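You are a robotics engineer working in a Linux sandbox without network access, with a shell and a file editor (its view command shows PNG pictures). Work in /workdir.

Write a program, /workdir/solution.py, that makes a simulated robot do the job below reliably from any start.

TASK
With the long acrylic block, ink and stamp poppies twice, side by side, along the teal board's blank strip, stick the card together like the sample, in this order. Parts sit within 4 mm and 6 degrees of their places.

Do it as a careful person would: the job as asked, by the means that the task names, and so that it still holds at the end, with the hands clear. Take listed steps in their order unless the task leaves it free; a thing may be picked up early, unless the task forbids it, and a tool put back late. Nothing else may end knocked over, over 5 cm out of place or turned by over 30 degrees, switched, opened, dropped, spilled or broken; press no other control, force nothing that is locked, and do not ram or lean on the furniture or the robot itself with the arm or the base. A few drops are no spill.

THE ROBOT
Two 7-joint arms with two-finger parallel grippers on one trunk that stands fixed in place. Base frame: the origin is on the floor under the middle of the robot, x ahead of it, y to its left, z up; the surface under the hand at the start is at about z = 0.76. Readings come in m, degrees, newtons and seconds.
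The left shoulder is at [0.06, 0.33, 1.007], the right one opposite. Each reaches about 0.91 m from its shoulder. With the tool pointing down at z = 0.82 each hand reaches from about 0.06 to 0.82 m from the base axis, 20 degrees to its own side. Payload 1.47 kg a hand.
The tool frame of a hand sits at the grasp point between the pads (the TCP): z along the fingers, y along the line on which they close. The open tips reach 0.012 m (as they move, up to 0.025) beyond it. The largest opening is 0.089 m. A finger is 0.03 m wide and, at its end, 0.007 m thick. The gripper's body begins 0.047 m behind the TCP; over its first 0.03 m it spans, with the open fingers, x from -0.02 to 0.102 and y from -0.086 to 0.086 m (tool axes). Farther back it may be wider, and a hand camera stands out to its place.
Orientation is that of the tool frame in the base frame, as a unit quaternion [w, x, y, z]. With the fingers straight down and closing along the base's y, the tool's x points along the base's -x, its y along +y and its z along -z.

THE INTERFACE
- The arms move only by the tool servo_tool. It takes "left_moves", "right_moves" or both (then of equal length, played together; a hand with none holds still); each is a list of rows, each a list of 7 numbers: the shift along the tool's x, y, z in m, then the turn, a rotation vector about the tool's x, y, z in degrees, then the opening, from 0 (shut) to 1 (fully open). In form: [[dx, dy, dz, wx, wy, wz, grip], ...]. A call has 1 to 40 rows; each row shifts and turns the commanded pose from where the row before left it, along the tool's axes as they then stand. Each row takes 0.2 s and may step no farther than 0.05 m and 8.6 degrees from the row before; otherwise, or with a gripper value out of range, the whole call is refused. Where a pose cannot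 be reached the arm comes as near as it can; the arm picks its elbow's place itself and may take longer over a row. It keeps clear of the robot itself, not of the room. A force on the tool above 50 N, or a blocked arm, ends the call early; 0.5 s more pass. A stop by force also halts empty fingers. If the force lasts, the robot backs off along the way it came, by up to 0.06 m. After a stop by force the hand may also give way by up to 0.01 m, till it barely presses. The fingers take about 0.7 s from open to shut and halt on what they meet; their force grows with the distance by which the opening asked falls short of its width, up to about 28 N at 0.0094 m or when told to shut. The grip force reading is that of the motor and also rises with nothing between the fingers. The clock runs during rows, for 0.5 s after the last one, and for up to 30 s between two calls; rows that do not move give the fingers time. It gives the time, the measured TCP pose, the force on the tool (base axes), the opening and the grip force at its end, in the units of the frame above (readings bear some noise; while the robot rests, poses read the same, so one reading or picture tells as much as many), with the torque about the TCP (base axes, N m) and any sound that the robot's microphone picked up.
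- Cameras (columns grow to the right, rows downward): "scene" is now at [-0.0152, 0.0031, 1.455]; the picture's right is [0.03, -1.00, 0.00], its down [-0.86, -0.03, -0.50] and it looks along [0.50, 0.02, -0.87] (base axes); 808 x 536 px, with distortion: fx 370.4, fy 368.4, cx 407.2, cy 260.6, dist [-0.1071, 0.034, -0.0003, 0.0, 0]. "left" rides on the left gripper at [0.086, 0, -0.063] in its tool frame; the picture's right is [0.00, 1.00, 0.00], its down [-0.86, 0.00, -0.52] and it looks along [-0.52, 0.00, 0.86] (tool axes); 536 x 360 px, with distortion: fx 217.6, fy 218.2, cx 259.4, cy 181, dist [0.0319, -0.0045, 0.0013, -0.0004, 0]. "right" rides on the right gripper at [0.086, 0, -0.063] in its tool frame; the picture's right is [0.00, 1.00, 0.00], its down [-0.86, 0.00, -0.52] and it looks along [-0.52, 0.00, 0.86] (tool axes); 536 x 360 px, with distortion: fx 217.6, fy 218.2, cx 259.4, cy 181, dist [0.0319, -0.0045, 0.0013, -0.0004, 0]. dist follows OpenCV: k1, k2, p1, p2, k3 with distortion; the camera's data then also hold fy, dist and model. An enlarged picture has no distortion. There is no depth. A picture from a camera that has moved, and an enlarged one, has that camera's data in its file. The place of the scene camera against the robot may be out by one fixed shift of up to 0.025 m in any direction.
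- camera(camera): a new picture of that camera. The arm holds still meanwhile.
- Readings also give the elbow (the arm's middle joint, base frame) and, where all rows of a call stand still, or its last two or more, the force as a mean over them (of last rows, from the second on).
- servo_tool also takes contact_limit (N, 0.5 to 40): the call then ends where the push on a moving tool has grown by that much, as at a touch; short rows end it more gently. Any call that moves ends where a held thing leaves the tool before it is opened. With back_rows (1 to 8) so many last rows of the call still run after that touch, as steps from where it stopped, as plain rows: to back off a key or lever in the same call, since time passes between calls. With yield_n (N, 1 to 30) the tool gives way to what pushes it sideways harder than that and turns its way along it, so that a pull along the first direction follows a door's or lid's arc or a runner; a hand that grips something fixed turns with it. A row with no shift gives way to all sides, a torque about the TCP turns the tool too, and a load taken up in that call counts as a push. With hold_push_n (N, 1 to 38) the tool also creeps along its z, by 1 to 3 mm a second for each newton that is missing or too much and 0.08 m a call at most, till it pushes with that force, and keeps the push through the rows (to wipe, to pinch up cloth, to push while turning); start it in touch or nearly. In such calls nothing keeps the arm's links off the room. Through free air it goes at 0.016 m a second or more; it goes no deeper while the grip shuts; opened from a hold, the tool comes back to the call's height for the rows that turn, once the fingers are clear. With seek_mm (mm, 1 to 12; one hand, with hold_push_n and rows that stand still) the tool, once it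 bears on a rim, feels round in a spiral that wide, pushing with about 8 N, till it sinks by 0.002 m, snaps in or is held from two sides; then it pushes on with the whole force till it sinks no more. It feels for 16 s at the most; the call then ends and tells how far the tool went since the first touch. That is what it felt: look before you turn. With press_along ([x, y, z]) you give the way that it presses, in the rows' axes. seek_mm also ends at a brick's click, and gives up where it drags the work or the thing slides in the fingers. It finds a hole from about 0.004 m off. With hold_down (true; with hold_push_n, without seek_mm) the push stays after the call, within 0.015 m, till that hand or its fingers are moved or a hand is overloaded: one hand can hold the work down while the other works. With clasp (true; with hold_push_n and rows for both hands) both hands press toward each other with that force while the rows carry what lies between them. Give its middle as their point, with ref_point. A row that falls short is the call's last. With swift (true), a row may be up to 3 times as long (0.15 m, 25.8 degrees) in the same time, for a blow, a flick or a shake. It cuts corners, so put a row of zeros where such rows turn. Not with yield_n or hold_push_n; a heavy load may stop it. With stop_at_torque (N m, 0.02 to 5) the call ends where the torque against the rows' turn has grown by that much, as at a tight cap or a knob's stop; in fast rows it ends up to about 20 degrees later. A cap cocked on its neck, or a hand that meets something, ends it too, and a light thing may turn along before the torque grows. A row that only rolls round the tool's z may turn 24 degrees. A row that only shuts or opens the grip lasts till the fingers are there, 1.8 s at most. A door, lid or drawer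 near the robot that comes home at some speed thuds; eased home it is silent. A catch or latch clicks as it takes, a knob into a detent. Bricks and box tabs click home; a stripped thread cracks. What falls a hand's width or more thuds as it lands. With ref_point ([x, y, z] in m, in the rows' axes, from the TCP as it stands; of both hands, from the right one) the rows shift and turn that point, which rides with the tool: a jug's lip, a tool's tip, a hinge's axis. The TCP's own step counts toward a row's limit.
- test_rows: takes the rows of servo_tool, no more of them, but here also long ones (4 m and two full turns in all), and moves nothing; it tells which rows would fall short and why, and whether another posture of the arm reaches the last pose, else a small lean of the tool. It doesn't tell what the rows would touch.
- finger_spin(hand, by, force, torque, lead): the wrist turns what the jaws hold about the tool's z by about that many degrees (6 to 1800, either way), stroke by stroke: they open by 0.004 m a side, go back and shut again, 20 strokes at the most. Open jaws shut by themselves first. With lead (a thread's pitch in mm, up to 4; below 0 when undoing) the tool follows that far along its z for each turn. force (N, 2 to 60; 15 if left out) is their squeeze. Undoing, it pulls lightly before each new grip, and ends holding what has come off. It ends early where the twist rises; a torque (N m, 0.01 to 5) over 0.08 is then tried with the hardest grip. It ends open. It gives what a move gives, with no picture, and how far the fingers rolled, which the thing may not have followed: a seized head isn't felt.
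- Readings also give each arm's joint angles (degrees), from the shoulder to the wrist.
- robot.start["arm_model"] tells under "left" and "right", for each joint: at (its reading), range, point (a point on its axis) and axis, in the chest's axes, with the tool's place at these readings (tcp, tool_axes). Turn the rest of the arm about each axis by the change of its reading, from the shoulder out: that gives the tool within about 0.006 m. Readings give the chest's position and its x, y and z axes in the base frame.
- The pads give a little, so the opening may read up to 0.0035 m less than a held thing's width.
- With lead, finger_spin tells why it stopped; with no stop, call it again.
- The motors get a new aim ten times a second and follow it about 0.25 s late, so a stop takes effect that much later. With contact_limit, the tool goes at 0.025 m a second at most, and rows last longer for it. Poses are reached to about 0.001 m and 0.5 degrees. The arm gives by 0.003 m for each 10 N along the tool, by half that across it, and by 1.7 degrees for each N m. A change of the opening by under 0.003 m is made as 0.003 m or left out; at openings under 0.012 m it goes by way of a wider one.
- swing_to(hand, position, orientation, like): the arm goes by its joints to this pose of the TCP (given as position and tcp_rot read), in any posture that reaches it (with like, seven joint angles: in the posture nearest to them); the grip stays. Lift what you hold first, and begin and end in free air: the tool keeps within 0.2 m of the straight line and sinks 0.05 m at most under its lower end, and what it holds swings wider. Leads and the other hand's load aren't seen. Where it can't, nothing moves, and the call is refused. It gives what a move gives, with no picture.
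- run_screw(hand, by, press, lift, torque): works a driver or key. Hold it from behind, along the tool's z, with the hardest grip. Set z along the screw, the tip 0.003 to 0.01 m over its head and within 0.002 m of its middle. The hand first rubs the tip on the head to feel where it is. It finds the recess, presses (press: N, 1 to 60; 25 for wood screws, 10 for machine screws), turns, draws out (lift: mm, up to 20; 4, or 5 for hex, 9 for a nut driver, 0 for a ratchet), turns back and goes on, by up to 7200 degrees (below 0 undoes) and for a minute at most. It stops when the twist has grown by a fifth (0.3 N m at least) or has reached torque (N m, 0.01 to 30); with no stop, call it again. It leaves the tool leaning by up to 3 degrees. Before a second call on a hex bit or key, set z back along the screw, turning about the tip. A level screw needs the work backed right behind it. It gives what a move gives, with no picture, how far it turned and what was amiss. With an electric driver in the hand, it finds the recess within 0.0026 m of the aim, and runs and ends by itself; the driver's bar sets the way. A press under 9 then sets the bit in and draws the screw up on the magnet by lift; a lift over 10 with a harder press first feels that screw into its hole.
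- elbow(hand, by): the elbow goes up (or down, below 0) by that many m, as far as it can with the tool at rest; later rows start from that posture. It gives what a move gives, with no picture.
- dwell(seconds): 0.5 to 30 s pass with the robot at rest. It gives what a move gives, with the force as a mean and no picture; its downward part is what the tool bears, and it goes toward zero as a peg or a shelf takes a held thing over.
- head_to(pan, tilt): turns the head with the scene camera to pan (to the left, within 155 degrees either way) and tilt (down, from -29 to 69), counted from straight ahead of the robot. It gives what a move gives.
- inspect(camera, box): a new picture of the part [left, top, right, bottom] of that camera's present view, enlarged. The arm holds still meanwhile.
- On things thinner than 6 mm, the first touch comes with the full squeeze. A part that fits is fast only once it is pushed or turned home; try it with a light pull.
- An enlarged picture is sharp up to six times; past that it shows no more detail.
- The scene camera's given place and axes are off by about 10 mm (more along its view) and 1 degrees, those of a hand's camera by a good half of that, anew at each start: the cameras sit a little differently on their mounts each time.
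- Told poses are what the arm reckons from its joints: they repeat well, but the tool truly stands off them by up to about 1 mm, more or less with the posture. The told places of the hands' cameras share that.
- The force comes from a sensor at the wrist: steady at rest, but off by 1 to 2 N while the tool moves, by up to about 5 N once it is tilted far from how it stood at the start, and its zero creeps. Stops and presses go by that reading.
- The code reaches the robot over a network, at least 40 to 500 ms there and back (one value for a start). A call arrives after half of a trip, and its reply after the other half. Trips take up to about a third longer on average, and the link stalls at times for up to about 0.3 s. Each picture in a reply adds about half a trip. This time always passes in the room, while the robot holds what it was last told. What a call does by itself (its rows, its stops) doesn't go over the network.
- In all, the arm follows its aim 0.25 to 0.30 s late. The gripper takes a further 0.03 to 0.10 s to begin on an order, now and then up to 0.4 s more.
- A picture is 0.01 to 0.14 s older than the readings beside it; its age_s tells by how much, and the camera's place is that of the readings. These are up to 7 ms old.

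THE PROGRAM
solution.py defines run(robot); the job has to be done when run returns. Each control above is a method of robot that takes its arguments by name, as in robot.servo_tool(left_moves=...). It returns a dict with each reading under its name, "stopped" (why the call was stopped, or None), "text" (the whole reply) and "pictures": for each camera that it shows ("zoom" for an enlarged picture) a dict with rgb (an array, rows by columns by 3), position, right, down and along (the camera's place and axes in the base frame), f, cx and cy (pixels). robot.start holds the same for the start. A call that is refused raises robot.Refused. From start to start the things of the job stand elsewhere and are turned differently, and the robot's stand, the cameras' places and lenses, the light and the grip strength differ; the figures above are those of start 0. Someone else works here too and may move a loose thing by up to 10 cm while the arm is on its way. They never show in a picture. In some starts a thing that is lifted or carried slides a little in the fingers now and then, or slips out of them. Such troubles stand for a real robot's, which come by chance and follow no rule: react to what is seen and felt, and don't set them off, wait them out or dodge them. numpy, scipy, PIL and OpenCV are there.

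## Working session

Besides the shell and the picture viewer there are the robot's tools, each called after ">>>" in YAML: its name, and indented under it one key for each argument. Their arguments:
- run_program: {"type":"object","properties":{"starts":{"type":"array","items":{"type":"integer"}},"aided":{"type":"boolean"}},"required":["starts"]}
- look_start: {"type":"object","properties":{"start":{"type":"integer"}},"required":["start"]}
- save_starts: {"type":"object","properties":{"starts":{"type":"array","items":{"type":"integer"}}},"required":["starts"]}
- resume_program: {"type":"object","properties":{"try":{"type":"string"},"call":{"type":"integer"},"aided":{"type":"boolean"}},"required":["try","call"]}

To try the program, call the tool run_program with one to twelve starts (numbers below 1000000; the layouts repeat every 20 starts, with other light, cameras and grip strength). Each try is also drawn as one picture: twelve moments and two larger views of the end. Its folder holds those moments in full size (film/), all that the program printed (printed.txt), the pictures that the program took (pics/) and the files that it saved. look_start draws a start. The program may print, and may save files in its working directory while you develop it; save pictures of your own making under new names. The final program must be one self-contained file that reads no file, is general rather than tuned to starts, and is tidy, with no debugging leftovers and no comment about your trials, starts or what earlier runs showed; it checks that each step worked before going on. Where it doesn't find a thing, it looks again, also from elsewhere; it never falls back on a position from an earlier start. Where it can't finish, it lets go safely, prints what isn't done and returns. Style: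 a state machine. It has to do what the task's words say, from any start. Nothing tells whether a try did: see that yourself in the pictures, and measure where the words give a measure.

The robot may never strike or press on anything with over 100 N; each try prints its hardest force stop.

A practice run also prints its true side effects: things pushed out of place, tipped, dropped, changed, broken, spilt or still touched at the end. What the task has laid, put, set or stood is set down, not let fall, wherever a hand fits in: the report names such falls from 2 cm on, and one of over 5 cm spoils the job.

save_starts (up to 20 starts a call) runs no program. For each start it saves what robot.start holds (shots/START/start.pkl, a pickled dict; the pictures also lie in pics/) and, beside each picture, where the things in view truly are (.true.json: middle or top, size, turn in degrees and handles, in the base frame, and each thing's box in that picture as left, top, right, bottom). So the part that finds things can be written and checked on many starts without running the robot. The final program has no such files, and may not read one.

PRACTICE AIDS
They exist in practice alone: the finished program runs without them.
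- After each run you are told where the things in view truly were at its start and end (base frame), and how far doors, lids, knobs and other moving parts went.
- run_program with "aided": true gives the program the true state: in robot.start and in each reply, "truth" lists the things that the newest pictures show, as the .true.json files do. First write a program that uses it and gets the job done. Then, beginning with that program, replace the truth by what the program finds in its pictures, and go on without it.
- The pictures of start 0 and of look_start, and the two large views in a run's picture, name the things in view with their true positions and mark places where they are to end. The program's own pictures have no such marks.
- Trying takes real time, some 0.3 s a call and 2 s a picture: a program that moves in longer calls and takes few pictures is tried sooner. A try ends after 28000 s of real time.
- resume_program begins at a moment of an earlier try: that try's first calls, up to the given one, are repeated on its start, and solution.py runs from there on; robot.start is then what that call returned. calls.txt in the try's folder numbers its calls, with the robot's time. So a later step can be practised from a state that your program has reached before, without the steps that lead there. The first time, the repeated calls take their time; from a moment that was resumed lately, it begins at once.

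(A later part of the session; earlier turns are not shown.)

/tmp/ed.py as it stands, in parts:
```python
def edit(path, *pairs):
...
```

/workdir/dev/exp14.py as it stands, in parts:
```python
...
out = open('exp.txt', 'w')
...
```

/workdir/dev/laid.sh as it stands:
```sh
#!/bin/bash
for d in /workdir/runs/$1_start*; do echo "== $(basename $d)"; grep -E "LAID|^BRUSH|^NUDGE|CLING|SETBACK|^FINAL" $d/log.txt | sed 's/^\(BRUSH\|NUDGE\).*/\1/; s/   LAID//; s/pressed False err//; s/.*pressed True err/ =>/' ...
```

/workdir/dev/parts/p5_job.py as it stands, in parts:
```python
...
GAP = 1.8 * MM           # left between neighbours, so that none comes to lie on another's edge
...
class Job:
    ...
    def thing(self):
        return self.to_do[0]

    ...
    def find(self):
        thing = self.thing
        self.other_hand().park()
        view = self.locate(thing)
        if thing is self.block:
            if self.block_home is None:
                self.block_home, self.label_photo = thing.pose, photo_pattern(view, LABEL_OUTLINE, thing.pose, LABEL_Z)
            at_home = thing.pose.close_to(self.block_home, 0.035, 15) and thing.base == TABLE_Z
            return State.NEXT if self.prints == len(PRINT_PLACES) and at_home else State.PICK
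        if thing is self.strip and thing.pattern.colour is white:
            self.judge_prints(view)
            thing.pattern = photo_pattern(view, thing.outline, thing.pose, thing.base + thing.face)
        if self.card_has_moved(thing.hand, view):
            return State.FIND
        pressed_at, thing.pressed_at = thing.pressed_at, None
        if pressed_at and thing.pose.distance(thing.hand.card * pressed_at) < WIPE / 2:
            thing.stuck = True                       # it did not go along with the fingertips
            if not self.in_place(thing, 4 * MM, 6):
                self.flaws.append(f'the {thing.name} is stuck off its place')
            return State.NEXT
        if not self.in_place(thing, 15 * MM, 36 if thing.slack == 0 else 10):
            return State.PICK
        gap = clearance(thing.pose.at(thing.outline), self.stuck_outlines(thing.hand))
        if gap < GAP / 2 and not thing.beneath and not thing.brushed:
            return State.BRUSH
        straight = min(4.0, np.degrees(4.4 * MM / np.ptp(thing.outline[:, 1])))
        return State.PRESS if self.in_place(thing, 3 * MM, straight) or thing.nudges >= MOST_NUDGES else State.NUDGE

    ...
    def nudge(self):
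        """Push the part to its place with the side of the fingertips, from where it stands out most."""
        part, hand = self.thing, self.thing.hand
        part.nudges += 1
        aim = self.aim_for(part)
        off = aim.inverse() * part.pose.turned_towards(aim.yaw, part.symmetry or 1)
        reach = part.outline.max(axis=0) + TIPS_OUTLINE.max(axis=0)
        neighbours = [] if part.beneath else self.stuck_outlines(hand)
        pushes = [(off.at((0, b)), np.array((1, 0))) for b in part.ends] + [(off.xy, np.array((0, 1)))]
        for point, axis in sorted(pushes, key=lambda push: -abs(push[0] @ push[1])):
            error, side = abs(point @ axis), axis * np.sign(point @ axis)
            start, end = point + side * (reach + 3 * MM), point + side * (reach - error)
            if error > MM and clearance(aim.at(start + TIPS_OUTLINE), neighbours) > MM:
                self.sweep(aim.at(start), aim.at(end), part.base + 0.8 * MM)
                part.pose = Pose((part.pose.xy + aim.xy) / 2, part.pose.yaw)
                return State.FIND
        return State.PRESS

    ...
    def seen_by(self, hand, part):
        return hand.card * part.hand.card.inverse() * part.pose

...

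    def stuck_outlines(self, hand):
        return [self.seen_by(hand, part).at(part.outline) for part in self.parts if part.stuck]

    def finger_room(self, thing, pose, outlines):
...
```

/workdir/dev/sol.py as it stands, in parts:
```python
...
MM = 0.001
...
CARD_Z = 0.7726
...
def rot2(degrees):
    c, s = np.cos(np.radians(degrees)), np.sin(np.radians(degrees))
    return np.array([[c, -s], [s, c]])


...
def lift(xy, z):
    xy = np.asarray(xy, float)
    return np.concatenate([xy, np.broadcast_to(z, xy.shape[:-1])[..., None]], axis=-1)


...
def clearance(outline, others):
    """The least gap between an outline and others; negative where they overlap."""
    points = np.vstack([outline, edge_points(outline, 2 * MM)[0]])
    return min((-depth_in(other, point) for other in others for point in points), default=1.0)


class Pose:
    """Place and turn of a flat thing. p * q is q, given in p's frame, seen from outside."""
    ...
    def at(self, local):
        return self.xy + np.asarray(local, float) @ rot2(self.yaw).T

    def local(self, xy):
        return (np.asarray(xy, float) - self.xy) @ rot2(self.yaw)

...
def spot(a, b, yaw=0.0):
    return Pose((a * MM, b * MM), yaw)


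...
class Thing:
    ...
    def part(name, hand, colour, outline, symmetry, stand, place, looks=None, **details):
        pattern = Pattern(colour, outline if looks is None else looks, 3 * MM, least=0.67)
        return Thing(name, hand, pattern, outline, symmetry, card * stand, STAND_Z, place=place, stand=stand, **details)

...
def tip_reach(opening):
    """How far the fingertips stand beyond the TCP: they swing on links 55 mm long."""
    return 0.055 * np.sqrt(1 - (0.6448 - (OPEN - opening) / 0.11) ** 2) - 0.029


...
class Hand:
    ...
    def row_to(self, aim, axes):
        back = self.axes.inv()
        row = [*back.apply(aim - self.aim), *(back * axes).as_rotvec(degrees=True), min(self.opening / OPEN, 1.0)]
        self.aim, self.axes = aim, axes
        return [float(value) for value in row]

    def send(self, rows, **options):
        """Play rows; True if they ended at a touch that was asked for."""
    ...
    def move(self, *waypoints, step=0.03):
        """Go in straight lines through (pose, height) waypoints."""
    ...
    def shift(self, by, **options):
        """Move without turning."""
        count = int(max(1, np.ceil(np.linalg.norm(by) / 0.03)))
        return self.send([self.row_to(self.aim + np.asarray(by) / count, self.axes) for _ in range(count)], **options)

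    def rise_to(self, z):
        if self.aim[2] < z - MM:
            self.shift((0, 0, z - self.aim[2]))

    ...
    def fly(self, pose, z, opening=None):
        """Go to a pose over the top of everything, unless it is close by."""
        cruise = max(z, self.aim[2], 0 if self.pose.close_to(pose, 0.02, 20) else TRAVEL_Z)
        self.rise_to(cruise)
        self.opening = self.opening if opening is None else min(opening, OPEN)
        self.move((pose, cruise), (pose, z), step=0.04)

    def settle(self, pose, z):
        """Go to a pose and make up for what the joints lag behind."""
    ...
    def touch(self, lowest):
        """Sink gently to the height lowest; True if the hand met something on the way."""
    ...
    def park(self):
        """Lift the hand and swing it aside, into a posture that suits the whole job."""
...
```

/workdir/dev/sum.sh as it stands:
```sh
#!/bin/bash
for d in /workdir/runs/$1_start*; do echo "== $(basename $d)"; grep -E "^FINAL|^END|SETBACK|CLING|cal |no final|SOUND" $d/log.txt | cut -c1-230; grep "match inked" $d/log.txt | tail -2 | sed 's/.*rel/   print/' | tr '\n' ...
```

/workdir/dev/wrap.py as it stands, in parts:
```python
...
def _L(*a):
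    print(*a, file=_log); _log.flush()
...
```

```bash
cd /workdir/dev; cat parts/p2_vision.py
```

```text
# ---------------------------------------------------------------- colours

def ramp(value, low, high):
    return np.clip((value - low) / (high - low), 0, 1)


def warmth(rgb):
    return (rgb[..., 0] - rgb[..., 1]) / (rgb[..., 0] + rgb[..., 1] + 10)


def yellowness(rgb):
    return (rgb[..., 1] - rgb[..., 2]) / (rgb[..., 1] + rgb[..., 2] + 10)


def teal(rgb):
    return ramp(warmth(rgb), -0.05, -0.17) * ramp(rgb.max(axis=-1), 30, 60)


def pale(rgb):
    return ramp(warmth(rgb), -0.17, -0.04) * ramp(rgb.max(axis=-1), 30, 70)


def white(rgb):
    return pale(rgb) * ramp(yellowness(rgb), 0.12, 0.05)


def red(rgb):
    return ramp(warmth(rgb) - np.maximum(yellowness(rgb), 0), 0.08, 0.35)


def orange(rgb):
    return ramp(yellowness(rgb), 0.08, 0.33) * ramp(warmth(rgb), -0.1, 0.05)


def green(rgb):
    return ramp(yellowness(rgb), 0.04, 0.22) * ramp(warmth(rgb), -0.02, -0.14)


def black(rgb):
    return ramp(rgb.max(axis=-1), 120, 50) * ramp(np.abs(warmth(rgb)), 0.2, 0.08)


def navy(rgb):
    rgb = cv2.GaussianBlur(rgb, (0, 0), 0.8)
    return ramp(warmth(rgb) + yellowness(rgb), -0.08, -0.3) * ramp(rgb.max(axis=-1), 150, 100)


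def brightness(rgb):
    return rgb[..., 2] / 128


def inked(rgb):
    """Thin dark marks, whatever the light on the paper around them."""
    grey = rgb.mean(axis=-1)
    return 2 * (1 - grey / (cv2.morphologyEx(grey, cv2.MORPH_CLOSE, np.ones((13, 13))) + 5))


# ---------------------------------------------------------------- pictures

class View:
    """A picture with its camera. fix corrects the told mount: a shift and a rotation vector."""

    def __init__(self, picture, fix=np.zeros(6)):
        self.picture = picture
        told = np.array([picture['right'], picture['down'], picture['along']], float).T
        self.origin = np.array(picture['position'], float) + told @ fix[:3]
        self.axes = told @ Rotation.from_rotvec(fix[3:]).as_matrix()
        self.focal = np.array([picture['f'], picture.get('fy', picture['f'])], float)
        self.centre = np.array([picture['cx'], picture['cy']], float)
        self.dist = np.array(picture.get('dist', np.zeros(5)), float)
        self.clear = np.ones(picture['rgb'].shape[:2], np.uint8)

    def project(self, points):
        seen = (points - self.origin) @ self.axes
        flat = np.clip(seen[..., :2] / np.maximum(seen[..., 2:], 1e-3), -1.8, 1.8)
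        x, y = flat[..., 0], flat[..., 1]
        k1, k2, p1, p2, k3 = self.dist
        r2 = x * x + y * y
        radial = 1 + r2 * (k1 + r2 * (k2 + r2 * k3))
        bent = np.stack([x * radial + 2 * p1 * x * y + p2 * (r2 + 2 * x * x),
                         y * radial + 2 * p2 * x * y + p1 * (r2 + 2 * y * y)], axis=-1)
        return bent * self.focal + self.centre

    def ground(self, pixels, z):
        """Where the rays through these pixels meet the level z."""
        flat = ((pixels - self.centre) / self.focal).reshape(-1, 1, 2)
        rays = lift(cv2.undistortPoints(flat, np.eye(3), self.dist).reshape(-1, 2), 1.0) @ self.axes.T
        return self.origin[:2] + rays[:, :2] * ((z - self.origin[2]) / rays[:, 2:])

    def hide(self, corners):
        """Leave the convex body with these corners out of all measurements."""
        body = (corners[:, None] + (corners - corners[:, None]) * np.linspace(0, 1, 9)[:, None, None, None])
        body = body.reshape(-1, 3)
        body = body[(body - self.origin) @ self.axes[:, 2] > 0.005]
        if len(body) >= 3:
            cv2.fillConvexPoly(self.clear, cv2.convexHull(self.project(body).astype(np.int32)), 0)

    def sample(self, colour, points, blur=0.0):
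        """A colour measure at a 2-D array of points, and which of them are in sight."""
        pixels = self.project(points).astype(np.float32)
        measure = colour(self.picture['rgb'].astype(np.float32)).astype(np.float32)
        if blur:
            distance = np.linalg.norm(points.mean(axis=(0, 1)) - self.origin)
            measure = cv2.GaussianBlur(measure, (0, 0), blur * self.focal[0] / distance)
        return (cv2.remap(measure, pixels, None, cv2.INTER_LINEAR),
                cv2.remap(self.clear, pixels, None, cv2.INTER_NEAREST).astype(np.float32))

    def plan(self, colour, pose, z, half, cell, blur=0.0):
        """The level z around a pose as seen from above; columns run along a, rows along b."""
        a, b = (np.arange(-n, n + 1) * cell for n in np.broadcast_to(half, 2))
        return self.sample(colour, lift(pose.at(np.stack(np.meshgrid(a, b), axis=-1)), z), blur)


class Pattern:
    """How a flat thing looks from above in one colour measure: values, and where they count."""

    def __init__(self, colour, outline, band, cell=0.25 * MM, blur=0.5 * MM, least=0.6):
        """A filled outline, judged within band of its edge; a match must reach the quality least."""
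        self.colour, self.band, self.cell, self.blur, self.least = colour, band, cell, blur, least
        self.extent = np.abs(outline).max(axis=0) + band
        self.half = np.ceil(self.extent / cell).astype(int)
        self.values = np.zeros(2 * self.half[::-1] + 1, np.float32)
        self.paint(outline, 1.0)
        inside = self.values.astype(np.uint8)
        from_edge = sum(cv2.distanceTransform(side, cv2.DIST_L2, 3) for side in (inside, 1 - inside))
        self.inside = self.values.copy()
        self.weights = np.float32(from_edge * cell <= band)

    def paint(self, outline, value):
        corners = np.round((outline / self.cell + self.half) * 16).astype(np.int32)
        cv2.fillPoly(self.values, [corners], value, shift=4)

    def resampled(self, cell, blur):
        half = np.ceil(self.extent / cell).astype(int)
        scale = self.cell / cell
        shrink = np.column_stack([np.eye(2) * scale, half - self.half * scale])
        soft = [cv2.GaussianBlur(self.values, (0, 0), blur / self.cell),
                cv2.GaussianBlur(self.weights, (0, 0), 0.4 / scale)]
        return half, [cv2.warpAffine(layer, shrink, tuple(int(n) for n in 2 * half + 1)) for layer in soft]


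def correlate(image, clear, values, weights):
    """Normalised correlation over the pixels in sight, for every shift of the pattern."""
    def total(layer, kernel):
        return cv2.matchTemplate(layer, kernel, cv2.TM_CCORR)

    values = values - np.float32(np.average(values, weights=weights))
    count = total(clear, weights) + 1e-3
    image_sum, pattern_sum = total(clear * image, weights), total(clear, weights * values)
    image_spread = total(clear * image ** 2, weights) - image_sum ** 2 / count
    pattern_spread = total(clear, weights * values ** 2) - pattern_sum ** 2 / count
    shared = total(clear * image, weights * values) - image_sum * pattern_sum / count
    spread = np.maximum(pattern_spread * (image_spread + 0.004 * count), 1e-6)
    in_sight = pattern_spread / np.sum(weights * values ** 2)
    return shared / np.sqrt(spread) * ramp(in_sight, 0.2, 0.4)


def best_pose(view, pattern, near, z, reach, turn, cell):
    """One pass over all shifts within reach and all turns within turn, on a grid of cell."""
    blur = max(0.6 * cell, pattern.blur)
    half, (values, weights) = pattern.resampled(cell, blur)
    shifts = int(np.ceil(reach / cell))
    radius = int(np.hypot(*half) + 1.42 * shifts) + 1
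    layers = view.plan(pattern.colour, near, z, radius, cell, 0.8 * blur)
    step = np.degrees(1.5 / np.hypot(*half))
    steps = int(np.ceil(turn / step))
    best = Pose(near.xy, near.yaw), -1.0
    for yaw in np.linspace(-turn, turn, 2 * steps + 1):
        turned = np.column_stack([rot2(yaw), radius - rot2(yaw) @ (half + shifts)])
        size = tuple(int(n) for n in 2 * (half + shifts) + 1)
        image, clear = (cv2.warpAffine(layer, turned, size, flags=cv2.INTER_LINEAR | cv2.WARP_INVERSE_MAP)
                        for layer in layers)
        _, quality, _, peak = cv2.minMaxLoc(correlate(image, clear, values, weights))
        if quality > best[1]:
            best = near * Pose(yaw=yaw) * Pose((np.array(peak) - shifts) * cell), quality
    return best, step


def match(view, pattern, near, z, reach, turn):
    """The pose at level z where the pattern fits best, from coarse to fine, and how well it fits."""
    cell = max(min(reach / 8, pattern.band / 2), pattern.cell)
    while True:
        (near, quality), step = best_pose(view, pattern, near, z, reach, turn, cell)
        if cell <= pattern.cell:
            return near, quality
        reach, turn, cell = 2 * cell, min(turn, 1.5 * step), max(cell / 2.5, pattern.cell)


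def find_edges(view, card, points, normals, reach):
    """Where the pale card gives way to teal near these points of its outline,
    which of them are in sight, and which of those show a sound edge."""
    points, normals = card.at(points), normals @ rot2(card.yaw).T
    steps = np.linspace(-reach, reach, 41)
    lines = lift(points[:, None] + steps[:, None] * normals[:, None], CARD_Z)
    profile, clear = view.sample(lambda rgb: rgb[..., 0], lines)
    fall = -np.gradient(cv2.GaussianBlur(profile, (9, 1), 1.5), axis=1)
    around_peak = np.abs(np.arange(len(steps)) - fall.argmax(axis=1)[:, None]) <= 8
    weight = np.maximum(fall - 0.5 * fall.max(axis=1)[:, None], 0) * around_peak + 1e-12
    offset = weight @ steps / weight.sum(axis=1)
    in_sight = clear.all(axis=1)
    sound = in_sight & (np.abs(offset) < 0.85 * reach) & (profile[:, 0] > 1.2 * profile[:, -1])
    return points + offset[:, None] * normals, in_sight, sound


def fit_card(view, near):
    """The card's exact pose from its edges; None unless both long and short ones bear it out."""
    points, normals = edge_points(CARD_OUTLINE, 1.5 * MM)
    change = np.zeros(3)

    def gaps(x):
        return np.sum(((near * spot(*x)).local(found) - points) * normals, axis=1) / MM

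    for reach in (3.5 * MM, 1.5 * MM):
        found, in_sight, sound = find_edges(view, near * spot(*change), points, normals, reach)
        change = least_squares(lambda x: np.r_[gaps(x)[sound], 0.3 * x], change, loss='cauchy', f_scale=0.4).x
    agree = sound & (np.abs(gaps(change)) < 0.7)
    if all(np.sum(agree & side) >= max(4, np.sum(in_sight & side) / 2) for side in np.abs(normals.T) > 0.5):
        return near * spot(*change)
    return None


def fit_camera(sightings):
    """From (view, rough pose) of the card seen several ways: the camera's fix, the card's
    pose, and the share of its edge that agrees with them."""
    points, normals = edge_points(CARD_OUTLINE, 3 * MM)
    views, poses = zip(*sightings)
    fix, card = np.zeros(6), poses[-1]
    for reach in (8 * MM, 4 * MM, 2.5 * MM):
        edges = []
        for view, pose in zip(views, poses):
            view = View(view.picture, fix)
            found, _, sound = find_edges(view, pose, points, normals, reach)
            if sound.sum() > 10:
                edges.append((view.picture, view.project(lift(found[sound], CARD_Z)), sound))

        def misfit(x):
            pose = Pose(x[6:8], x[8])
            gaps = [np.sum((pose.local(View(picture, x[:6]).ground(pixels, CARD_Z)) - points[sound])
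                           * normals[sound], axis=1) / MM for picture, pixels, sound in edges]
            return np.concatenate(gaps + [x[:3] / 0.01, x[3:6] / 0.02])

        fit = least_squares(misfit, np.r_[fix, card.xy, card.yaw], loss='cauchy', f_scale=0.4,
                            x_scale=[1e-3] * 8 + [0.1])
        fix, card = fit.x[:6], Pose(fit.x[6:8], fit.x[8])
        poses = [card] * len(views)
    return fix, card, np.sum(np.abs(fit.fun) < 0.6) / (len(points) * len(views))
```

```bash
cd /workdir/dev/parts && PYTHONPATH=.. python3 - <<'EOF'
from ed import edit
edit('p5_job.py',
("        neighbours = [] if part.beneath else self.stuck_outlines(hand)\n", "        neighbours = self.stuck_outlines(hand, part.place_z)\n"),
("""        gap = clearance(thing.pose.at(thing.outline), self.stuck_outlines(thing.hand))
        if gap < GAP / 2 and not thing.beneath and not thing.brushed:
""", """        gap = clearance(thing.pose.at(thing.outline), self.stuck_outlines(thing.hand, thing.place_z))
        if gap < GAP / 2 and not thing.brushed:
"""),
("""    def stuck_outlines(self, hand):
        return [self.seen_by(hand, part).at(part.outline) for part in self.parts if part.stuck]
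""", """    def stuck_outlines(self, hand, level=CARD_Z):
        \"\"\"The outlines of the stuck parts that stand above a level.\"\"\"
        return [self.seen_by(hand, part).at(part.outline) for part in self.parts
                if part.stuck and part.base + part.thickness > level + MM]
"""))
EOF
cd .. && cat >> wrap.py <<'EOF'
def _bonds(j):
    h = j.left; out = []
    names = {'strip': 'blank strip', 'lower border': 'red dotted border', 'banner': 'green banner', 'red poppy': 'red paper poppy', 'orange poppy': 'orange paper poppy'}
    def rel(p):
        T = j.robot._r.camera(camera='left')['truth']; c = [t for t in T if t['name'] == 'cream card base'][0]; card = Pose(c['centre'][:2], c['yaw'] + 90)
        qs = [card.local(t['centre'][:2]) for t in T if t['name'] == names.get(p.name, 'black poppy centre')]
        return min(qs, key=lambda q: np.linalg.norm(q - p.place.xy)) * 1000 if qs else np.full(2, np.nan)
    h.fly(h.card * spot(-30, 0, 90), 0.83, 0)
    for p in (j.parts[6], j.parts[7], j.parts[5], j.parts[3], j.parts[4], j.parts[1], j.parts[0]):
        if not p.stuck: continue
        j.to_do = [p]; p.hand = h if p.hand is h else p.hand
        pose = j.seen_by(h, p); R = rot2(h.card.yaw)
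        if p.slack >= 40: start, d = pose.xy + R @ (-5 * MM * (p.slack > 40), 87.5 * MM), -R[:, 1]
        else: start, d = pose.xy + R @ (-(p.width / 2 + 10 * MM), 0), R[:, 0]
        h.rise_to(0.82); h.move((Pose(start, h.yaw), 0.82)); a = rel(p)
        h.settle(Pose(start, h.yaw), p.base + p.thickness + 4 * MM + tip_reach(0)); hit = h.touch(p.base + 0.8 * MM + tip_reach(0))
        p0 = h.position
        stop = not hit and h.send([h.row_to(h.aim + lift(0.6 * MM * d, 0), h.axes) for _ in range(15)], contact_limit=2.5)
        went = np.linalg.norm(h.position - p0) * 1000
        h.shift(lift(-3 * MM * d, 0)); h.rise_to(0.82); b = rel(p)
        out.append(f"{p.name[:3]}{'C' if p.beneath else ''} {'HIT' if hit else 'ok' if stop else 'FREE'} {went:.0f} d{np.linalg.norm(b - a):.0f}")
    j.to_do = []; _L('BONDS', ' | '.join(out)); h.park()
BOND_TEST = True
_final0 = _final
def _final(job, robot):
    _final0(job, robot)
    if BOND_TEST and 'truth' in robot.start: _bonds(job)
EOF
sed -i 's/\^FINAL|^END/^FINAL|^BONDS|^END/' sum.sh; sed -i 's/SETBACK|^FINAL"/SETBACK|^FINAL|^BONDS"/' laid.sh; ./build.sh; cp -r parts parts_v56
```

```text
1325 sol.py
```

>>> run_program:
  starts: [8,9,10,11,13,14]
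  aided: true

```text
start 8: the program ran to its end; ended at 953 s after 707 calls; force stops 0; side effects: none; picture: runs/056_start8/film.png
truly, at the start (base frame, m): long acrylic block middle [0.544, -0.323, 0.772], turned 99.0 degrees; blank strip middle [0.337, -0.112, 0.78], turned -90.0 degrees; red dotted border middle [0.415, -0.112, 0.78], turned -90.0 degrees; red dotted border middle [0.457, -0.112, 0.78], turned -90.0 degrees; green banner middle [0.453, 0.22, 0.78], turned -90.0 degrees; red paper poppy middle [0.393, 0.258, 0.78], turned -90.0 degrees; orange paper poppy middle [0.393, 0.186, 0.78], turned -90.0 degrees; black poppy centre middle [0.329, 0.258, 0.781], turned -90.0 degrees; black poppy centre middle [0.329, 0.186, 0.781], turned -90.0 degrees; sample card easel middle [0.454, 0.06, 0.831], turned -90.0 degrees; cream card base middle [0.345, 0.06, 0.772], turned -90.0 degrees; teal layout board middle [0.385, 0.06, 0.769], turned -90.0 degrees; black ink pad middle [0.378, -0.344, 0.769], turned 5.0 degrees; poppy field cling stamp middle [0.545, -0.323, 0.762], turned -81.0 degrees
truly, at the end (base frame, m): long acrylic block middle [0.546, -0.324, 0.772], turned 99.0 degrees; blank strip middle [0.355, 0.06, 0.774], turned -89.0 degrees; red dotted border middle [0.318, 0.059, 0.774], turned -89.0 degrees; red dotted border middle [0.39, 0.059, 0.774], turned -90.0 degrees; green banner middle [0.301, 0.091, 0.774], turned -89.0 degrees; red paper poppy middle [0.301, 0.037, 0.774], turned -90.0 degrees; orange paper poppy middle [0.301, 0.006, 0.774], turned -91.0 degrees; black poppy centre middle [0.302, 0.037, 0.777], turned -90.0 degrees; black poppy centre middle [0.301, 0.007, 0.777], turned -90.0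 degrees; stamp cleaner spray trigger middle [0.548, -0.62, 0.94], turned to -0.0 degrees (shut 0.0, open 20.0); black ink pad middle [0.379, -0.342, 0.769], turned 5.0 degrees; stamp cleaner spray middle [0.575, -0.635, 0.872], turned -30.0 degrees; stamp scrub pad middle [0.595, -0.5, 0.767], turned -93.0 degrees; poppy field cling stamp middle [0.546, -0.323, 0.762], turned -81.0 degrees; plate of the stamping platform middle [0.626, 0.62, 0.775], turned to -0.2 degrees (shut 0.0, open 108.0); butterfly cling stamp middle [0.63, 0.62, 0.77], turned 90.0 degrees
truly, parts that move: plate of the stamping platform turns from 0 (shut) to 108 (open) degrees: -0.2 at the start, -0.2 to -0.2 on the way, -0.2 at the end; stamp cleaner spray trigger turns from 0 (shut) to 20 (open) degrees: -0 at the start, -0 to -0 on the way, -0 at the end; poppy stamp case lid turns from 0 (shut) to 184 (open) degrees: -0 at the start, -0 to -0 on the way, -0 at the end
The card is stamped and stuck together.

start 9: the program ran to its end; ended at 792 s after 737 calls; force stops 0; side effects: none; picture: runs/056_start9/film.png
truly, at the start (base frame, m): long acrylic block middle [0.483, -0.228, 0.772], turned 119.0 degrees; blank strip middle [0.287, -0.012, 0.78], turned -90.0 degrees; red dotted border middle [0.365, -0.012, 0.78], turned -90.0 degrees; red dotted border middle [0.407, -0.012, 0.78], turned -90.0 degrees; green banner middle [0.403, 0.32, 0.78], turned -90.0 degrees; red paper poppy middle [0.343, 0.358, 0.78], turned -90.0 degrees; orange paper poppy middle [0.343, 0.286, 0.78], turned -90.0 degrees; black poppy centre middle [0.279, 0.358, 0.781], turned -90.0 degrees; black poppy centre middle [0.279, 0.286, 0.781], turned -90.0 degrees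; sample card easel middle [0.404, 0.16, 0.831], turned -90.0 degrees; teal layout board middle [0.335, 0.16, 0.769], turned -90.0 degrees; dragonfly cling stamp middle [0.646, 0.348, 0.767], turned -79.0 degrees; poppy field cling stamp middle [0.484, -0.228, 0.762], turned -61.0 degrees; cream card base middle [0.295, 0.16, 0.772], turned -90.0 degrees; poppy stamp case lid middle [0.699, 0.4, 0.777], turned to -0.0 degrees (shut 0.0, open 184.0); black ink pad middle [0.354, -0.246, 0.769], turned 3.0 degrees
truly, at the end (base frame, m): long acrylic block middle [0.483, -0.228, 0.772], turned 119.0 degrees; blank strip middle [0.311, 0.153, 0.774], turned -90.0 degrees; red dotted border middle [0.278, 0.159, 0.774], turned -90.0 degrees; red dotted border middle [0.346, 0.159, 0.774], turned -91.0 degrees; green banner middle [0.255, 0.193, 0.774], turned -90.0 degrees; red paper poppy middle [0.26, 0.139, 0.774], turned -88.0 degrees; orange paper poppy middle [0.26, 0.109, 0.774], turned -92.0 degrees; black poppy centre middle [0.261, 0.138, 0.777], turned -88.0 degrees; black poppy centre middle [0.261, 0.107, 0.777], turned -95.0 degrees; stamp cleaner spray trigger middle [0.498, -0.52, 0.94], turned to -0.0 degrees (shut 0.0, open 20.0); stamp cleaner spray middle [0.525, -0.535, 0.872], turned -30.0 degrees; stamp scrub pad middle [0.545, -0.4, 0.767], turned -93.0 degrees; black ink pad middle [0.354, -0.248, 0.769], turned 4.0 degrees; wheat ear cling stamp middle [0.634, 0.41, 0.767], turned 11.0 degrees; sample card easel middle [0.405, 0.16, 0.831], turned -90.0 degrees; plate of the stamping platform middle [0.576, 0.72, 0.775], turned to -0.2 degrees (shut 0.0, open 108.0)
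truly, parts that move: poppy stamp case lid turns from 0 (shut) to 184 (open) degrees: -0 at the start, -0 to -0 on the way, -0 at the end; stamp cleaner spray trigger turns from 0 (shut) to 20 (open) degrees: -0 at the start, -0 to -0 on the way, -0 at the end; plate of the stamping platform turns from 0 (shut) to 108 (open) degrees: -0.2 at the start, -0.2 to -0.2 on the way, -0.2 at the end
lay: stopped in row 7 (right hand): the held thing left the tool; the commanded pose is now the measured one
recover: stopped in row 1 (right hand): the held thing left the tool; the commanded pose is now the measured one
The card is stamped and stuck together.

start 10: the program ran to its end; ended at 749 s after 708 calls; force stops 0; side effects: none; picture: runs/056_start10/film.png
truly, at the start (base frame, m): long acrylic block middle [0.539, -0.444, 0.772], turned 21.0 degrees; blank strip middle [0.337, -0.212, 0.78], turned -90.0 degrees; red dotted border middle [0.415, -0.212, 0.78], turned -90.0 degrees; red dotted border middle [0.457, -0.212, 0.78], turned -90.0 degrees; green banner middle [0.453, 0.12, 0.78], turned -90.0 degrees; red paper poppy middle [0.393, 0.158, 0.78], turned -90.0 degrees; orange paper poppy middle [0.393, 0.086, 0.78], turned -90.0 degrees; black poppy centre middle [0.329, 0.158, 0.781], turned -90.0 degrees; black poppy centre middle [0.329, 0.086, 0.781], turned -90.0 degrees; sample card easel middle [0.454, -0.04, 0.831], turned -90.0 degrees; black ink pad middle [0.403, -0.387, 0.769], turned -2.0 degrees; teal layout board middle [0.385, -0.04, 0.769], turned -90.0 degrees; cream card base middle [0.345, -0.04, 0.772], turned -90.0 degrees; poppy field cling stamp middle [0.54, -0.444, 0.762], turned -159.0 degrees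; grid paper middle [0.686, -0.002, 0.763], its own corners [[0.547, 0.214, 0.763], [0.546, -0.218, 0.763], [0.825, -0.219, 0.763], [0.826, 0.213, 0.763]], 100% lying open; white card strip middle [0.702, -0.005, 0.765], its own corners [[0.675, 0.066, 0.766], [0.672, -0.074, 0.765], [0.729, -0.075, 0.765], [0.732, 0.064, 0.766]], 100% lying open
truly, at the end (base frame, m): long acrylic block middle [0.539, -0.443, 0.772], turned 21.0 degrees; blank strip middle [0.358, -0.039, 0.775], turned -88.0 degrees; red dotted border middle [0.322, -0.04, 0.775], turned -88.0 degrees; red dotted border middle [0.392, -0.038, 0.775], turned -88.0 degrees; green banner middle [0.453, 0.12, 0.78], turned -90.0 degrees; red paper poppy middle [0.282, -0.089, 0.774], turned -92.0 degrees; orange paper poppy middle [0.304, -0.091, 0.774], turned -92.0 degrees; black poppy centre middle [0.329, 0.158, 0.781], turned -90.0 degrees; black poppy centre middle [0.329, 0.086, 0.781], turned -90.0 degrees; cream card base middle [0.344, -0.039, 0.773], turned -90.0 degrees; teal layout board middle [0.384, -0.04, 0.769], turned -90.0 degrees; sample card easel middle [0.453, -0.04, 0.831], turned -90.0 degrees; black ink pad middle [0.403, -0.386, 0.769], turned -2.0 degrees; stamp cleaner spray trigger middle [0.548, -0.72, 0.94], turned to -0.0 degrees (shut 0.0, open 20.0); poppy field cling stamp middle [0.539, -0.443, 0.762], turned -159.0 degrees; stamp cleaner spray middle [0.575, -0.735, 0.872], turned -30.0 degrees
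truly, parts that move: stamp cleaner spray trigger turns from 0 (shut) to 20 (open) degrees: -0 at the start, -0 to -0 on the way, -0 at the end; plate of the stamping platform turns from 0 (shut) to 108 (open) degrees: -0.2 at the start, -0.2 to -0.2 on the way, -0.2 at the end
put_back: stopped in row 1 (right hand): the held thing left the tool; the commanded pose is now the measured one
find: the red poppy is nowhere in sight
recover: the red poppy is nowhere in sight
recover: the red poppy is nowhere in sight
recover: the red poppy is nowhere in sight
recover: the red poppy is nowhere in sight
recover: the red poppy is nowhere in sight
recover: the red poppy is nowhere in sight
recover: the red poppy is nowhere in sight
recover: the red poppy is nowhere in sight
Not done: the red poppy is not stuck on; the banner is not stuck on; the orange poppy's centre is not stuck on; the red poppy's centre is not stuck on.

start 11: the program ran to its end; ended at 719 s after 679 calls; force stops 0; side effects: none; picture: runs/056_start11/film.png
truly, at the start (base frame, m): long acrylic block middle [0.545, -0.174, 0.772], turned 84.0 degrees; blank strip middle [0.287, -0.012, 0.78], turned -90.0 degrees; red dotted border middle [0.365, -0.012, 0.78], turned -90.0 degrees; red dotted border middle [0.407, -0.012, 0.78], turned -90.0 degrees; green banner middle [0.403, 0.32, 0.78], turned -90.0 degrees; red paper poppy middle [0.343, 0.358, 0.78], turned -90.0 degrees; orange paper poppy middle [0.343, 0.286, 0.78], turned -90.0 degrees; black poppy centre middle [0.279, 0.358, 0.781], turned -90.0 degrees; black poppy centre middle [0.279, 0.286, 0.781], turned -90.0 degrees; sample card easel middle [0.404, 0.16, 0.831], turned -90.0 degrees; dragonfly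 cling stamp middle [0.641, 0.353, 0.767], turned -79.0 degrees; poppy stamp case lid middle [0.694, 0.405, 0.777], turned to -0.0 degrees (shut 0.0, open 184.0); poppy stamp case middle [0.693, 0.408, 0.77], turned -79.0 degrees; poppy field cling stamp middle [0.545, -0.174, 0.762], turned -96.0 degrees; teal layout board middle [0.335, 0.16, 0.769], turned -90.0 degrees; folded white card base middle [0.649, 0.227, 0.764], its own corners [[0.598, 0.298, 0.765], [0.597, 0.158, 0.765], [0.597, 0.158, 0.764], [0.598, 0.298, 0.764]], 52% lying open
truly, at the end (base frame, m): long acrylic block middle [0.545, -0.175, 0.772], turned 84.0 degrees; blank strip middle [0.311, 0.152, 0.774], turned -90.0 degrees; red dotted border middle [0.277, 0.154, 0.774], turned -90.0 degrees; red dotted border middle [0.346, 0.16, 0.774], turned -90.0 degrees; green banner middle [0.256, 0.192, 0.774], turned -89.0 degrees; red paper poppy middle [0.26, 0.138, 0.774], turned -88.0 degrees; orange paper poppy middle [0.26, 0.107, 0.774], turned -89.0 degrees; black poppy centre middle [0.261, 0.138, 0.777], turned -89.0 degrees; black poppy centre middle [0.259, 0.107, 0.777], turned -89.0 degrees; stamp cleaner spray trigger middle [0.498, -0.52, 0.94], turned to -0.0 degrees (shut 0.0, open 20.0); stamp cleaner spray middle [0.525, -0.535, 0.872], turned -30.0 degrees; stamp scrub pad middle [0.545, -0.4, 0.767], turned -93.0 degrees; black ink pad middle [0.344, -0.231, 0.769], turned 0.0 degrees; wheat ear cling stamp middle [0.629, 0.415, 0.767], turned 11.0 degrees; sample card easel middle [0.405, 0.16, 0.831], turned -90.0 degrees; plate of the stamping platform middle [0.576, 0.72, 0.775], turned to -0.2 degrees (shut 0.0, open 108.0)
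truly, parts that move: poppy stamp case lid turns from 0 (shut) to 184 (open) degrees: -0 at the start, -0 to -0 on the way, -0 at the end; stamp cleaner spray trigger turns from 0 (shut) to 20 (open) degrees: -0 at the start, -0 to -0 on the way, -0 at the end; plate of the stamping platform turns from 0 (shut) to 108 (open) degrees: -0.2 at the start, -0.2 to -0.2 on the way, -0.2 at the end
The card is stamped and stuck together.

start 13: the program ran to its end; ended at 831 s after 700 calls; force stops 0; side effects: none; picture: runs/056_start13/film.png
truly, at the start (base frame, m): long acrylic block middle [0.617, -0.414, 0.772], turned 9.0 degrees; blank strip middle [0.337, -0.212, 0.78], turned -90.0 degrees; red dotted border middle [0.415, -0.212, 0.78], turned -90.0 degrees; red dotted border middle [0.457, -0.212, 0.78], turned -90.0 degrees; green banner middle [0.453, 0.12, 0.78], turned -90.0 degrees; red paper poppy middle [0.393, 0.158, 0.78], turned -90.0 degrees; orange paper poppy middle [0.393, 0.086, 0.78], turned -90.0 degrees; black poppy centre middle [0.329, 0.158, 0.781], turned -90.0 degrees; black poppy centre middle [0.329, 0.086, 0.781], turned -90.0 degrees; sample card easel middle [0.454, -0.04, 0.831], turned -90.0 degrees; black ink pad middle [0.4, -0.427, 0.769], turned 1.0 degrees; cream card base middle [0.345, -0.04, 0.772], turned -90.0 degrees; teal layout board middle [0.385, -0.04, 0.769], turned -90.0 degrees; poppy field cling stamp middle [0.618, -0.414, 0.762], turned -171.0 degrees; stamp cleaner spray trigger middle [0.548, -0.72, 0.94], turned to -0.0 degrees (shut 0.0, open 20.0); stamp scrub pad middle [0.595, -0.6, 0.767], turned -93.0 degrees
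truly, at the end (base frame, m): long acrylic block middle [0.618, -0.414, 0.772], turned 9.0 degrees; blank strip middle [0.358, -0.04, 0.774], turned -89.0 degrees; red dotted border middle [0.322, -0.047, 0.774], turned -89.0 degrees; red dotted border middle [0.393, -0.041, 0.774], turned -90.0 degrees; green banner middle [0.303, -0.009, 0.774], turned -90.0 degrees; red paper poppy middle [0.304, -0.062, 0.774], turned -89.0 degrees; orange paper poppy middle [0.303, -0.093, 0.774], turned -90.0 degrees; black poppy centre middle [0.306, -0.063, 0.777], turned -90.0 degrees; black poppy centre middle [0.301, -0.093, 0.777], turned -90.0 degrees; black ink pad middle [0.4, -0.427, 0.769], turned 1.0 degrees; stamp cleaner spray trigger middle [0.548, -0.72, 0.94], turned to -0.0 degrees (shut 0.0, open 20.0); stamp cleaner spray middle [0.575, -0.735, 0.872], turned -30.0 degrees; stamp scrub pad middle [0.595, -0.6, 0.767], turned -93.0 degrees; plate of the stamping platform middle [0.626, 0.52, 0.775], turned to -0.2 degrees (shut 0.0, open 108.0); butterfly cling stamp middle [0.63, 0.52, 0.77], turned 90.0 degrees; poppy field cling stamp middle [0.618, -0.414, 0.762], turned -171.0 degrees
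truly, parts that move: stamp cleaner spray trigger turns from 0 (shut) to 20 (open) degrees: -0 at the start, -0 to -0 on the way, -0 at the end; plate of the stamping platform turns from 0 (shut) to 108 (open) degrees: -0.2 at the start, -0.2 to -0.2 on the way, -0.2 at the end; poppy stamp case lid turns from 0 (shut) to 184 (open) degrees: -0 at the start, -0 to -0 on the way, -0 at the end
The card is stamped and stuck together.

start 14: the program ran to its end; ended at 801 s after 713 calls; force stops 0; side effects: none; picture: runs/056_start14/film.png
truly, at the start (base frame, m): long acrylic block middle [0.617, -0.267, 0.772], turned 63.0 degrees; blank strip middle [0.337, -0.062, 0.78], turned -90.0 degrees; red dotted border middle [0.415, -0.062, 0.78], turned -90.0 degrees; red dotted border middle [0.457, -0.062, 0.78], turned -90.0 degrees; green banner middle [0.453, 0.27, 0.78], turned -90.0 degrees; red paper poppy middle [0.393, 0.308, 0.78], turned -90.0 degrees; orange paper poppy middle [0.393, 0.236, 0.78], turned -90.0 degrees; black poppy centre middle [0.329, 0.308, 0.781], turned -90.0 degrees; black poppy centre middle [0.329, 0.236, 0.781], turned -90.0 degrees; sample card easel middle [0.454, 0.11, 0.831], turned -90.0 degrees; teal layout board middle [0.385, 0.11, 0.769], turned -90.0 degrees; black ink pad middle [0.384, -0.232, 0.769], turned -1.0 degrees; cream card base middle [0.345, 0.11, 0.772], turned -90.0 degrees; poppy field cling stamp middle [0.617, -0.267, 0.762], turned -117.0 degrees; dragonfly cling stamp middle [0.696, 0.298, 0.767], turned -79.0 degrees; grid paper middle [0.686, 0.148, 0.763], its own corners [[0.547, 0.364, 0.763], [0.546, -0.068, 0.763], [0.825, -0.069, 0.763], [0.826, 0.363, 0.763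]], 100% lying open
truly, at the end (base frame, m): long acrylic block middle [0.616, -0.267, 0.772], turned 64.0 degrees; blank strip middle [0.36, 0.104, 0.774], turned -90.0 degrees; red dotted border middle [0.326, 0.104, 0.774], turned -90.0 degrees; red dotted border middle [0.394, 0.11, 0.774], turned -91.0 degrees; green banner middle [0.306, 0.142, 0.774], turned -89.0 degrees; red paper poppy middle [0.309, 0.089, 0.774], turned -88.0 degrees; orange paper poppy middle [0.306, 0.056, 0.774], turned -91.0 degrees; black poppy centre middle [0.311, 0.088, 0.777], turned -88.0 degrees; black poppy centre middle [0.308, 0.058, 0.777], turned -92.0 degrees; stamp cleaner spray trigger middle [0.548, -0.57, 0.94], turned to -0.0 degrees (shut 0.0, open 20.0); stamp cleaner spray middle [0.575, -0.585, 0.872], turned -30.0 degrees; stamp scrub pad middle [0.595, -0.45, 0.767], turned -93.0 degrees; black ink pad middle [0.383, -0.231, 0.769], turned -1.0 degrees; plate of the stamping platform middle [0.626, 0.67, 0.775], turned to -0.2 degrees (shut 0.0, open 108.0)
truly, parts that move: stamp cleaner spray trigger turns from 0 (shut) to 20 (open) degrees: -0 at the start, -0 to -0 on the way, -0 at the end; plate of the stamping platform turns from 0 (shut) to 108 (open) degrees: -0.2 at the start, -0.2 to -0.2 on the way, -0.2 at the end; poppy stamp case lid turns from 0 (shut) to 184 (open) degrees: -0 at the start, -0 to -0 on the way, -0 at the end
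The card is stamped and stuck together.
```

```bash
cd /workdir; dev/laid.sh 056
```

```text
== 056_start10
 SETBACK put_back stopped in row 1 (right hand): the held thing left the tool; the commanded pose is now the measured one; strip (0.5,0.3,1.3) gap 1000.0; => (0.5,0.4,1.3) gap 1000.0; lower border (-1.3,-0.6,0.9) gap 1.9; => (-1.1,-0.6,1.0) gap 1.7; upper border (0.4,0.8,1.6) gap 0.0;BRUSH; upper border (0.6,0.8,1.6) gap 0.2; => (0.6,1.3,1.5) gap 0.3; orange poppy (-0.7,0.6,-3.4) gap 2.4; => (-0.2,0.5,-4.1) gap 2.0; red poppy (-0.4,-0.6,-0.8) gap 1.7; red poppy (-0.9,1.8,-0.9) gap 2.1; SETBACK find the red poppy is nowhere in sight; SETBACK recover the red poppy is nowhere in sight; SETBACK recover the red poppy is nowhere in sight; SETBACK recover the red poppy is nowhere in sight; SETBACK recover the red poppy is nowhere in sight; SETBACK recover the red poppy is nowhere in sight; SETBACK recover the red poppy is nowhere in sight; SETBACK recover the red poppy is nowhere in sight; SETBACK recover the red poppy is nowhere in sight;FINAL card [0.344, -0.04, 0.773] -90.0 | blastr 1,1,2,z3 | redbor -1,0,2,z3 | redbor 1,2,2,z3 | greban 149,128,0,z8 | redpop 65,561,0,z283 | orapop 0,1,-2,z2 | blacen 25,219,0,z9 | blacen 25,147,0,z9;
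== 056_start11
 strip (0.8,-0.7,-0.2) gap 1000.0; => (0.8,-0.7,-0.2) gap 1000.0; lower border (-0.8,-0.8,0.1) gap 1.9; => (-0.5,-0.8,0.1) gap 1.5; upper border (1.8,0.5,0.6) gap 0.6;BRUSH; upper border (1.8,0.4,0.5) gap 0.6; => (1.6,0.3,0.6) gap 0.4; orange poppy (-0.8,-0.1,-0.7) gap 2.3; => (-0.6,-0.1,-1.1) gap 2.1; red poppy (-0.8,0.1,0.2) gap 2.2; => (-1.0,0.3,1.0) gap 2.4; banner (-0.1,0.3,1.3) gap 3.3; => (0.1,0.3,1.3) gap 3.1; orange poppy's centre (-0.7,-0.4,-0.0) gap 8.8; => (-0.8,-0.3,0.0) gap 8.9; red poppy's centre (0.0,-0.3,0.0) gap 8.0; => (0.2,0.1,0.0) gap 7.8;FINAL card [0.296, 0.16, 0.772] -90.0 | blastr 2,0,0,z2 | redbor -0,0,0,z2 | redbor 2,1,0,z2 | greban 0,1,1,z2 | redpop -1,1,1,z2 | orapop 0,-0,0,z2 | blacen 0,1,0,z5 | blacen -1,-0,0,z5;BONDS oraC ok 6 d4 | redC FREE 9 d5 | ban ok 3 d1 | ora ok 8 d0 | red ok 8 d1 | low ok 7 d5 | str FREE 9 d7;
== 056_start13
 strip (0.9,0.8,0.6) gap 1000.0; => (0.7,0.8,0.3) gap 1000.0; lower border (-1.0,0.1,0.5) gap 1.9; => (-0.9,0.2,0.6) gap 1.8; upper border (1.2,-0.4,0.1) gap 0.8;BRUSH; upper border (1.1,-0.4,0.1) gap 0.7; => (1.2,-0.6,0.1) gap 0.8; orange poppy (-0.3,0.2,-1.2) gap 1.8; => (-0.8,0.3,-2.1) gap 2.3; red poppy (-0.6,0.3,-0.6) gap 1.7; => (-0.3,0.2,0.3) gap 1.5; banner (0.5,-0.3,0.2) gap 2.5; => (0.6,-0.5,-0.3) gap 2.1; orange poppy's centre (-1.7,0.1,-0.1) gap 9.8; => (-1.7,0.1,-0.1) gap 9.8; red poppy's centre (1.2,-1.5,0.1) gap 6.6; => (1.1,-1.5,0.1) gap 6.7;FINAL card [0.343, -0.04, 0.772] -90.0 | blastr 1,1,1,z2 | redbor -1,0,1,z2 | redbor 2,0,0,z2 | greban -0,0,0,z2 | redpop -0,0,0,z2 | orapop -0,-1,0,z2 | blacen 1,-1,0,z5 | blacen -2,0,0,z5;BONDS oraC ok 5 d0 | redC ok 6 d1 | ban ok 7 d0 | ora ok 6 d0 | red ok 7 d0 | low FREE 8 d6 | str ok 2 d0;
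== 056_start14
 strip (0.1,-0.2,-0.8) gap 1000.0; => (0.1,-0.1,-0.5) gap 1000.0; lower border (-1.0,-0.1,-1.3) gap 0.7;BRUSH; lower border (-1.1,-0.1,-1.3) gap 0.8; => (-1.1,-0.1,-1.2) gap 0.8; upper border (1.4,-0.4,-1.3) gap 0.8;BRUSH; upper border (1.3,-0.5,-1.3) gap 0.7; => (1.6,-0.4,-1.3) gap 1.1; orange poppy (-2.4,-1.5,-0.8) gap 2.1; => (-2.5,-1.8,-0.2) gap 2.2; red poppy (-2.3,0.4,0.7) gap 2.7; => (-2.7,0.3,0.6) gap 3.1; banner (0.3,-0.1,0.7) gap 2.7; => (0.2,-0.5,0.8) gap 2.8; orange poppy's centre (0.0,-0.8,0.2) gap 6.2; => (-0.1,-0.9,0.3) gap 6.3; red poppy's centre (-0.2,-1.5,0.2) gap 7.2; => (-0.2,-1.3,0.3) gap 7.2;FINAL card [0.346, 0.11, 0.772] -90.0 | blastr 1,1,-1,z2 | redbor -1,0,-1,z2 | redbor 2,0,-1,z2 | greban 0,-0,1,z2 | redpop -3,1,1,z2 | orapop -2,-2,0,z2 | blacen 0,-0,1,z5 | blacen 0,0,0,z5;BONDS oraC ok 5 d2 | redC FREE 8 d5 | ban ok 4 d0 | ora ok 5 d1 | red ok 9 d0 | low FREE 9 d6 | str FREE 8 d7;
== 056_start8
 strip (-0.3,0.3,0.2) gap 1000.0; => (-0.4,0.1,0.3) gap 1000.0; lower border (-2.5,-0.1,0.1) gap 2.4; => (-2.4,-0.1,0.1) gap 2.4; upper border (0.6,-0.5,0.0) gap 1.2; => (0.6,-0.6,-0.0) gap 1.1; orange poppy (-0.8,-0.4,-1.4) gap 0.4;BRUSH; orange poppy (-1.0,-0.6,-2.2) gap 0.5; => (-0.9,-0.5,-1.3) gap 0.5; red poppy (-1.4,-0.6,-0.5) gap 0.9;BRUSH; red poppy (-1.4,-0.6,-0.6) gap 0.9; => (-1.5,-0.6,-0.6) gap 1.0; banner (0.4,-0.2,-0.1) gap 1.4; => (0.2,-0.2,0.4) gap 1.6; orange poppy's centre (-0.9,-0.5,-0.2) gap 7.0; => (-0.7,-0.7,-0.2) gap 6.9; red poppy's centre (0.0,-1.2,-0.1) gap 6.1; => (-0.0,-1.0,-0.1) gap 6.1;FINAL card [0.342, 0.06, 0.772] -90.0 | blastr -1,0,1,z2 | redbor -3,0,0,z2 | redbor 0,0,0,z2 | greban -0,0,1,z2 | redpop -2,-1,0,z2 | orapop -1,-1,-1,z2 | blacen -0,-1,0,z5 | blacen -1,-1,0,z5;BONDS oraC ok 6 d1 | redC ok 6 d1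 | ban ok 7 d0 | ora ok 6 d0 | red ok 6 d0 | low ok 4 d1 | str ok 3 d0;
== 056_start9
 SETBACK lay stopped in row 7 (right hand): the held thing left the tool; the commanded pose is now the measured one; SETBACK recover stopped in row 1 (right hand): the held thing left the tool; the commanded pose is now the measured one; strip (4.7,-0.2,-0.4) gap 1000.0;NUDGE; strip (3.5,0.2,-0.1) gap 1000.0;NUDGE; strip (1.7,0.1,0.1) gap 1000.0; => (1.7,0.3,0.2) gap 1000.0; lower border (1.4,-0.5,-0.4) gap 0.1;BRUSH; lower border (0.8,-0.5,-0.3) gap 0.9; => (0.8,-0.6,-0.3) gap 0.8; upper border (2.1,-0.2,-0.4) gap 0.2;BRUSH; upper border (2.7,-0.5,-0.4) gap 0.9; => (2.6,-0.4,-0.6) gap 0.5; orange poppy (-0.4,1.3,-1.3) gap 2.8; => (-0.3,1.1,-1.2) gap 2.7; red poppy (-0.2,-0.1,-0.6) gap 2.7; => (-0.2,0.0,0.4) gap 2.8; banner (-0.2,1.0,0.3) gap 5.3; => (-0.1,0.9,0.3) gap 5.1; orange poppy's centre (1.0,-0.8,-0.8) gap 8.0; => (0.8,-0.8,-0.7) gap 8.1; red poppy's centre (0.8,-1.3,0.2) gap 8.4; => (0.9,-1.6,0.3) gap 8.2;FINAL card [0.296, 0.16, 0.772] -90.0 | blastr 2,1,0,z2 | redbor 1,0,0,z2 | redbor 3,0,-1,z2 | greban 0,2,0,z2 | redpop -1,1,0,z2 | orapop 0,1,-1,z2 | blacen 0,-1,0,z5 | blacen 0,-0,-4,z5;BONDS oraC ok 7 d5 | redC FREE 9 d4 | ban ok 5 d0 | ora ok 9 d0 | red ok 9 d0 | low ok 2 d1 | str FREE 9 d7;
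```

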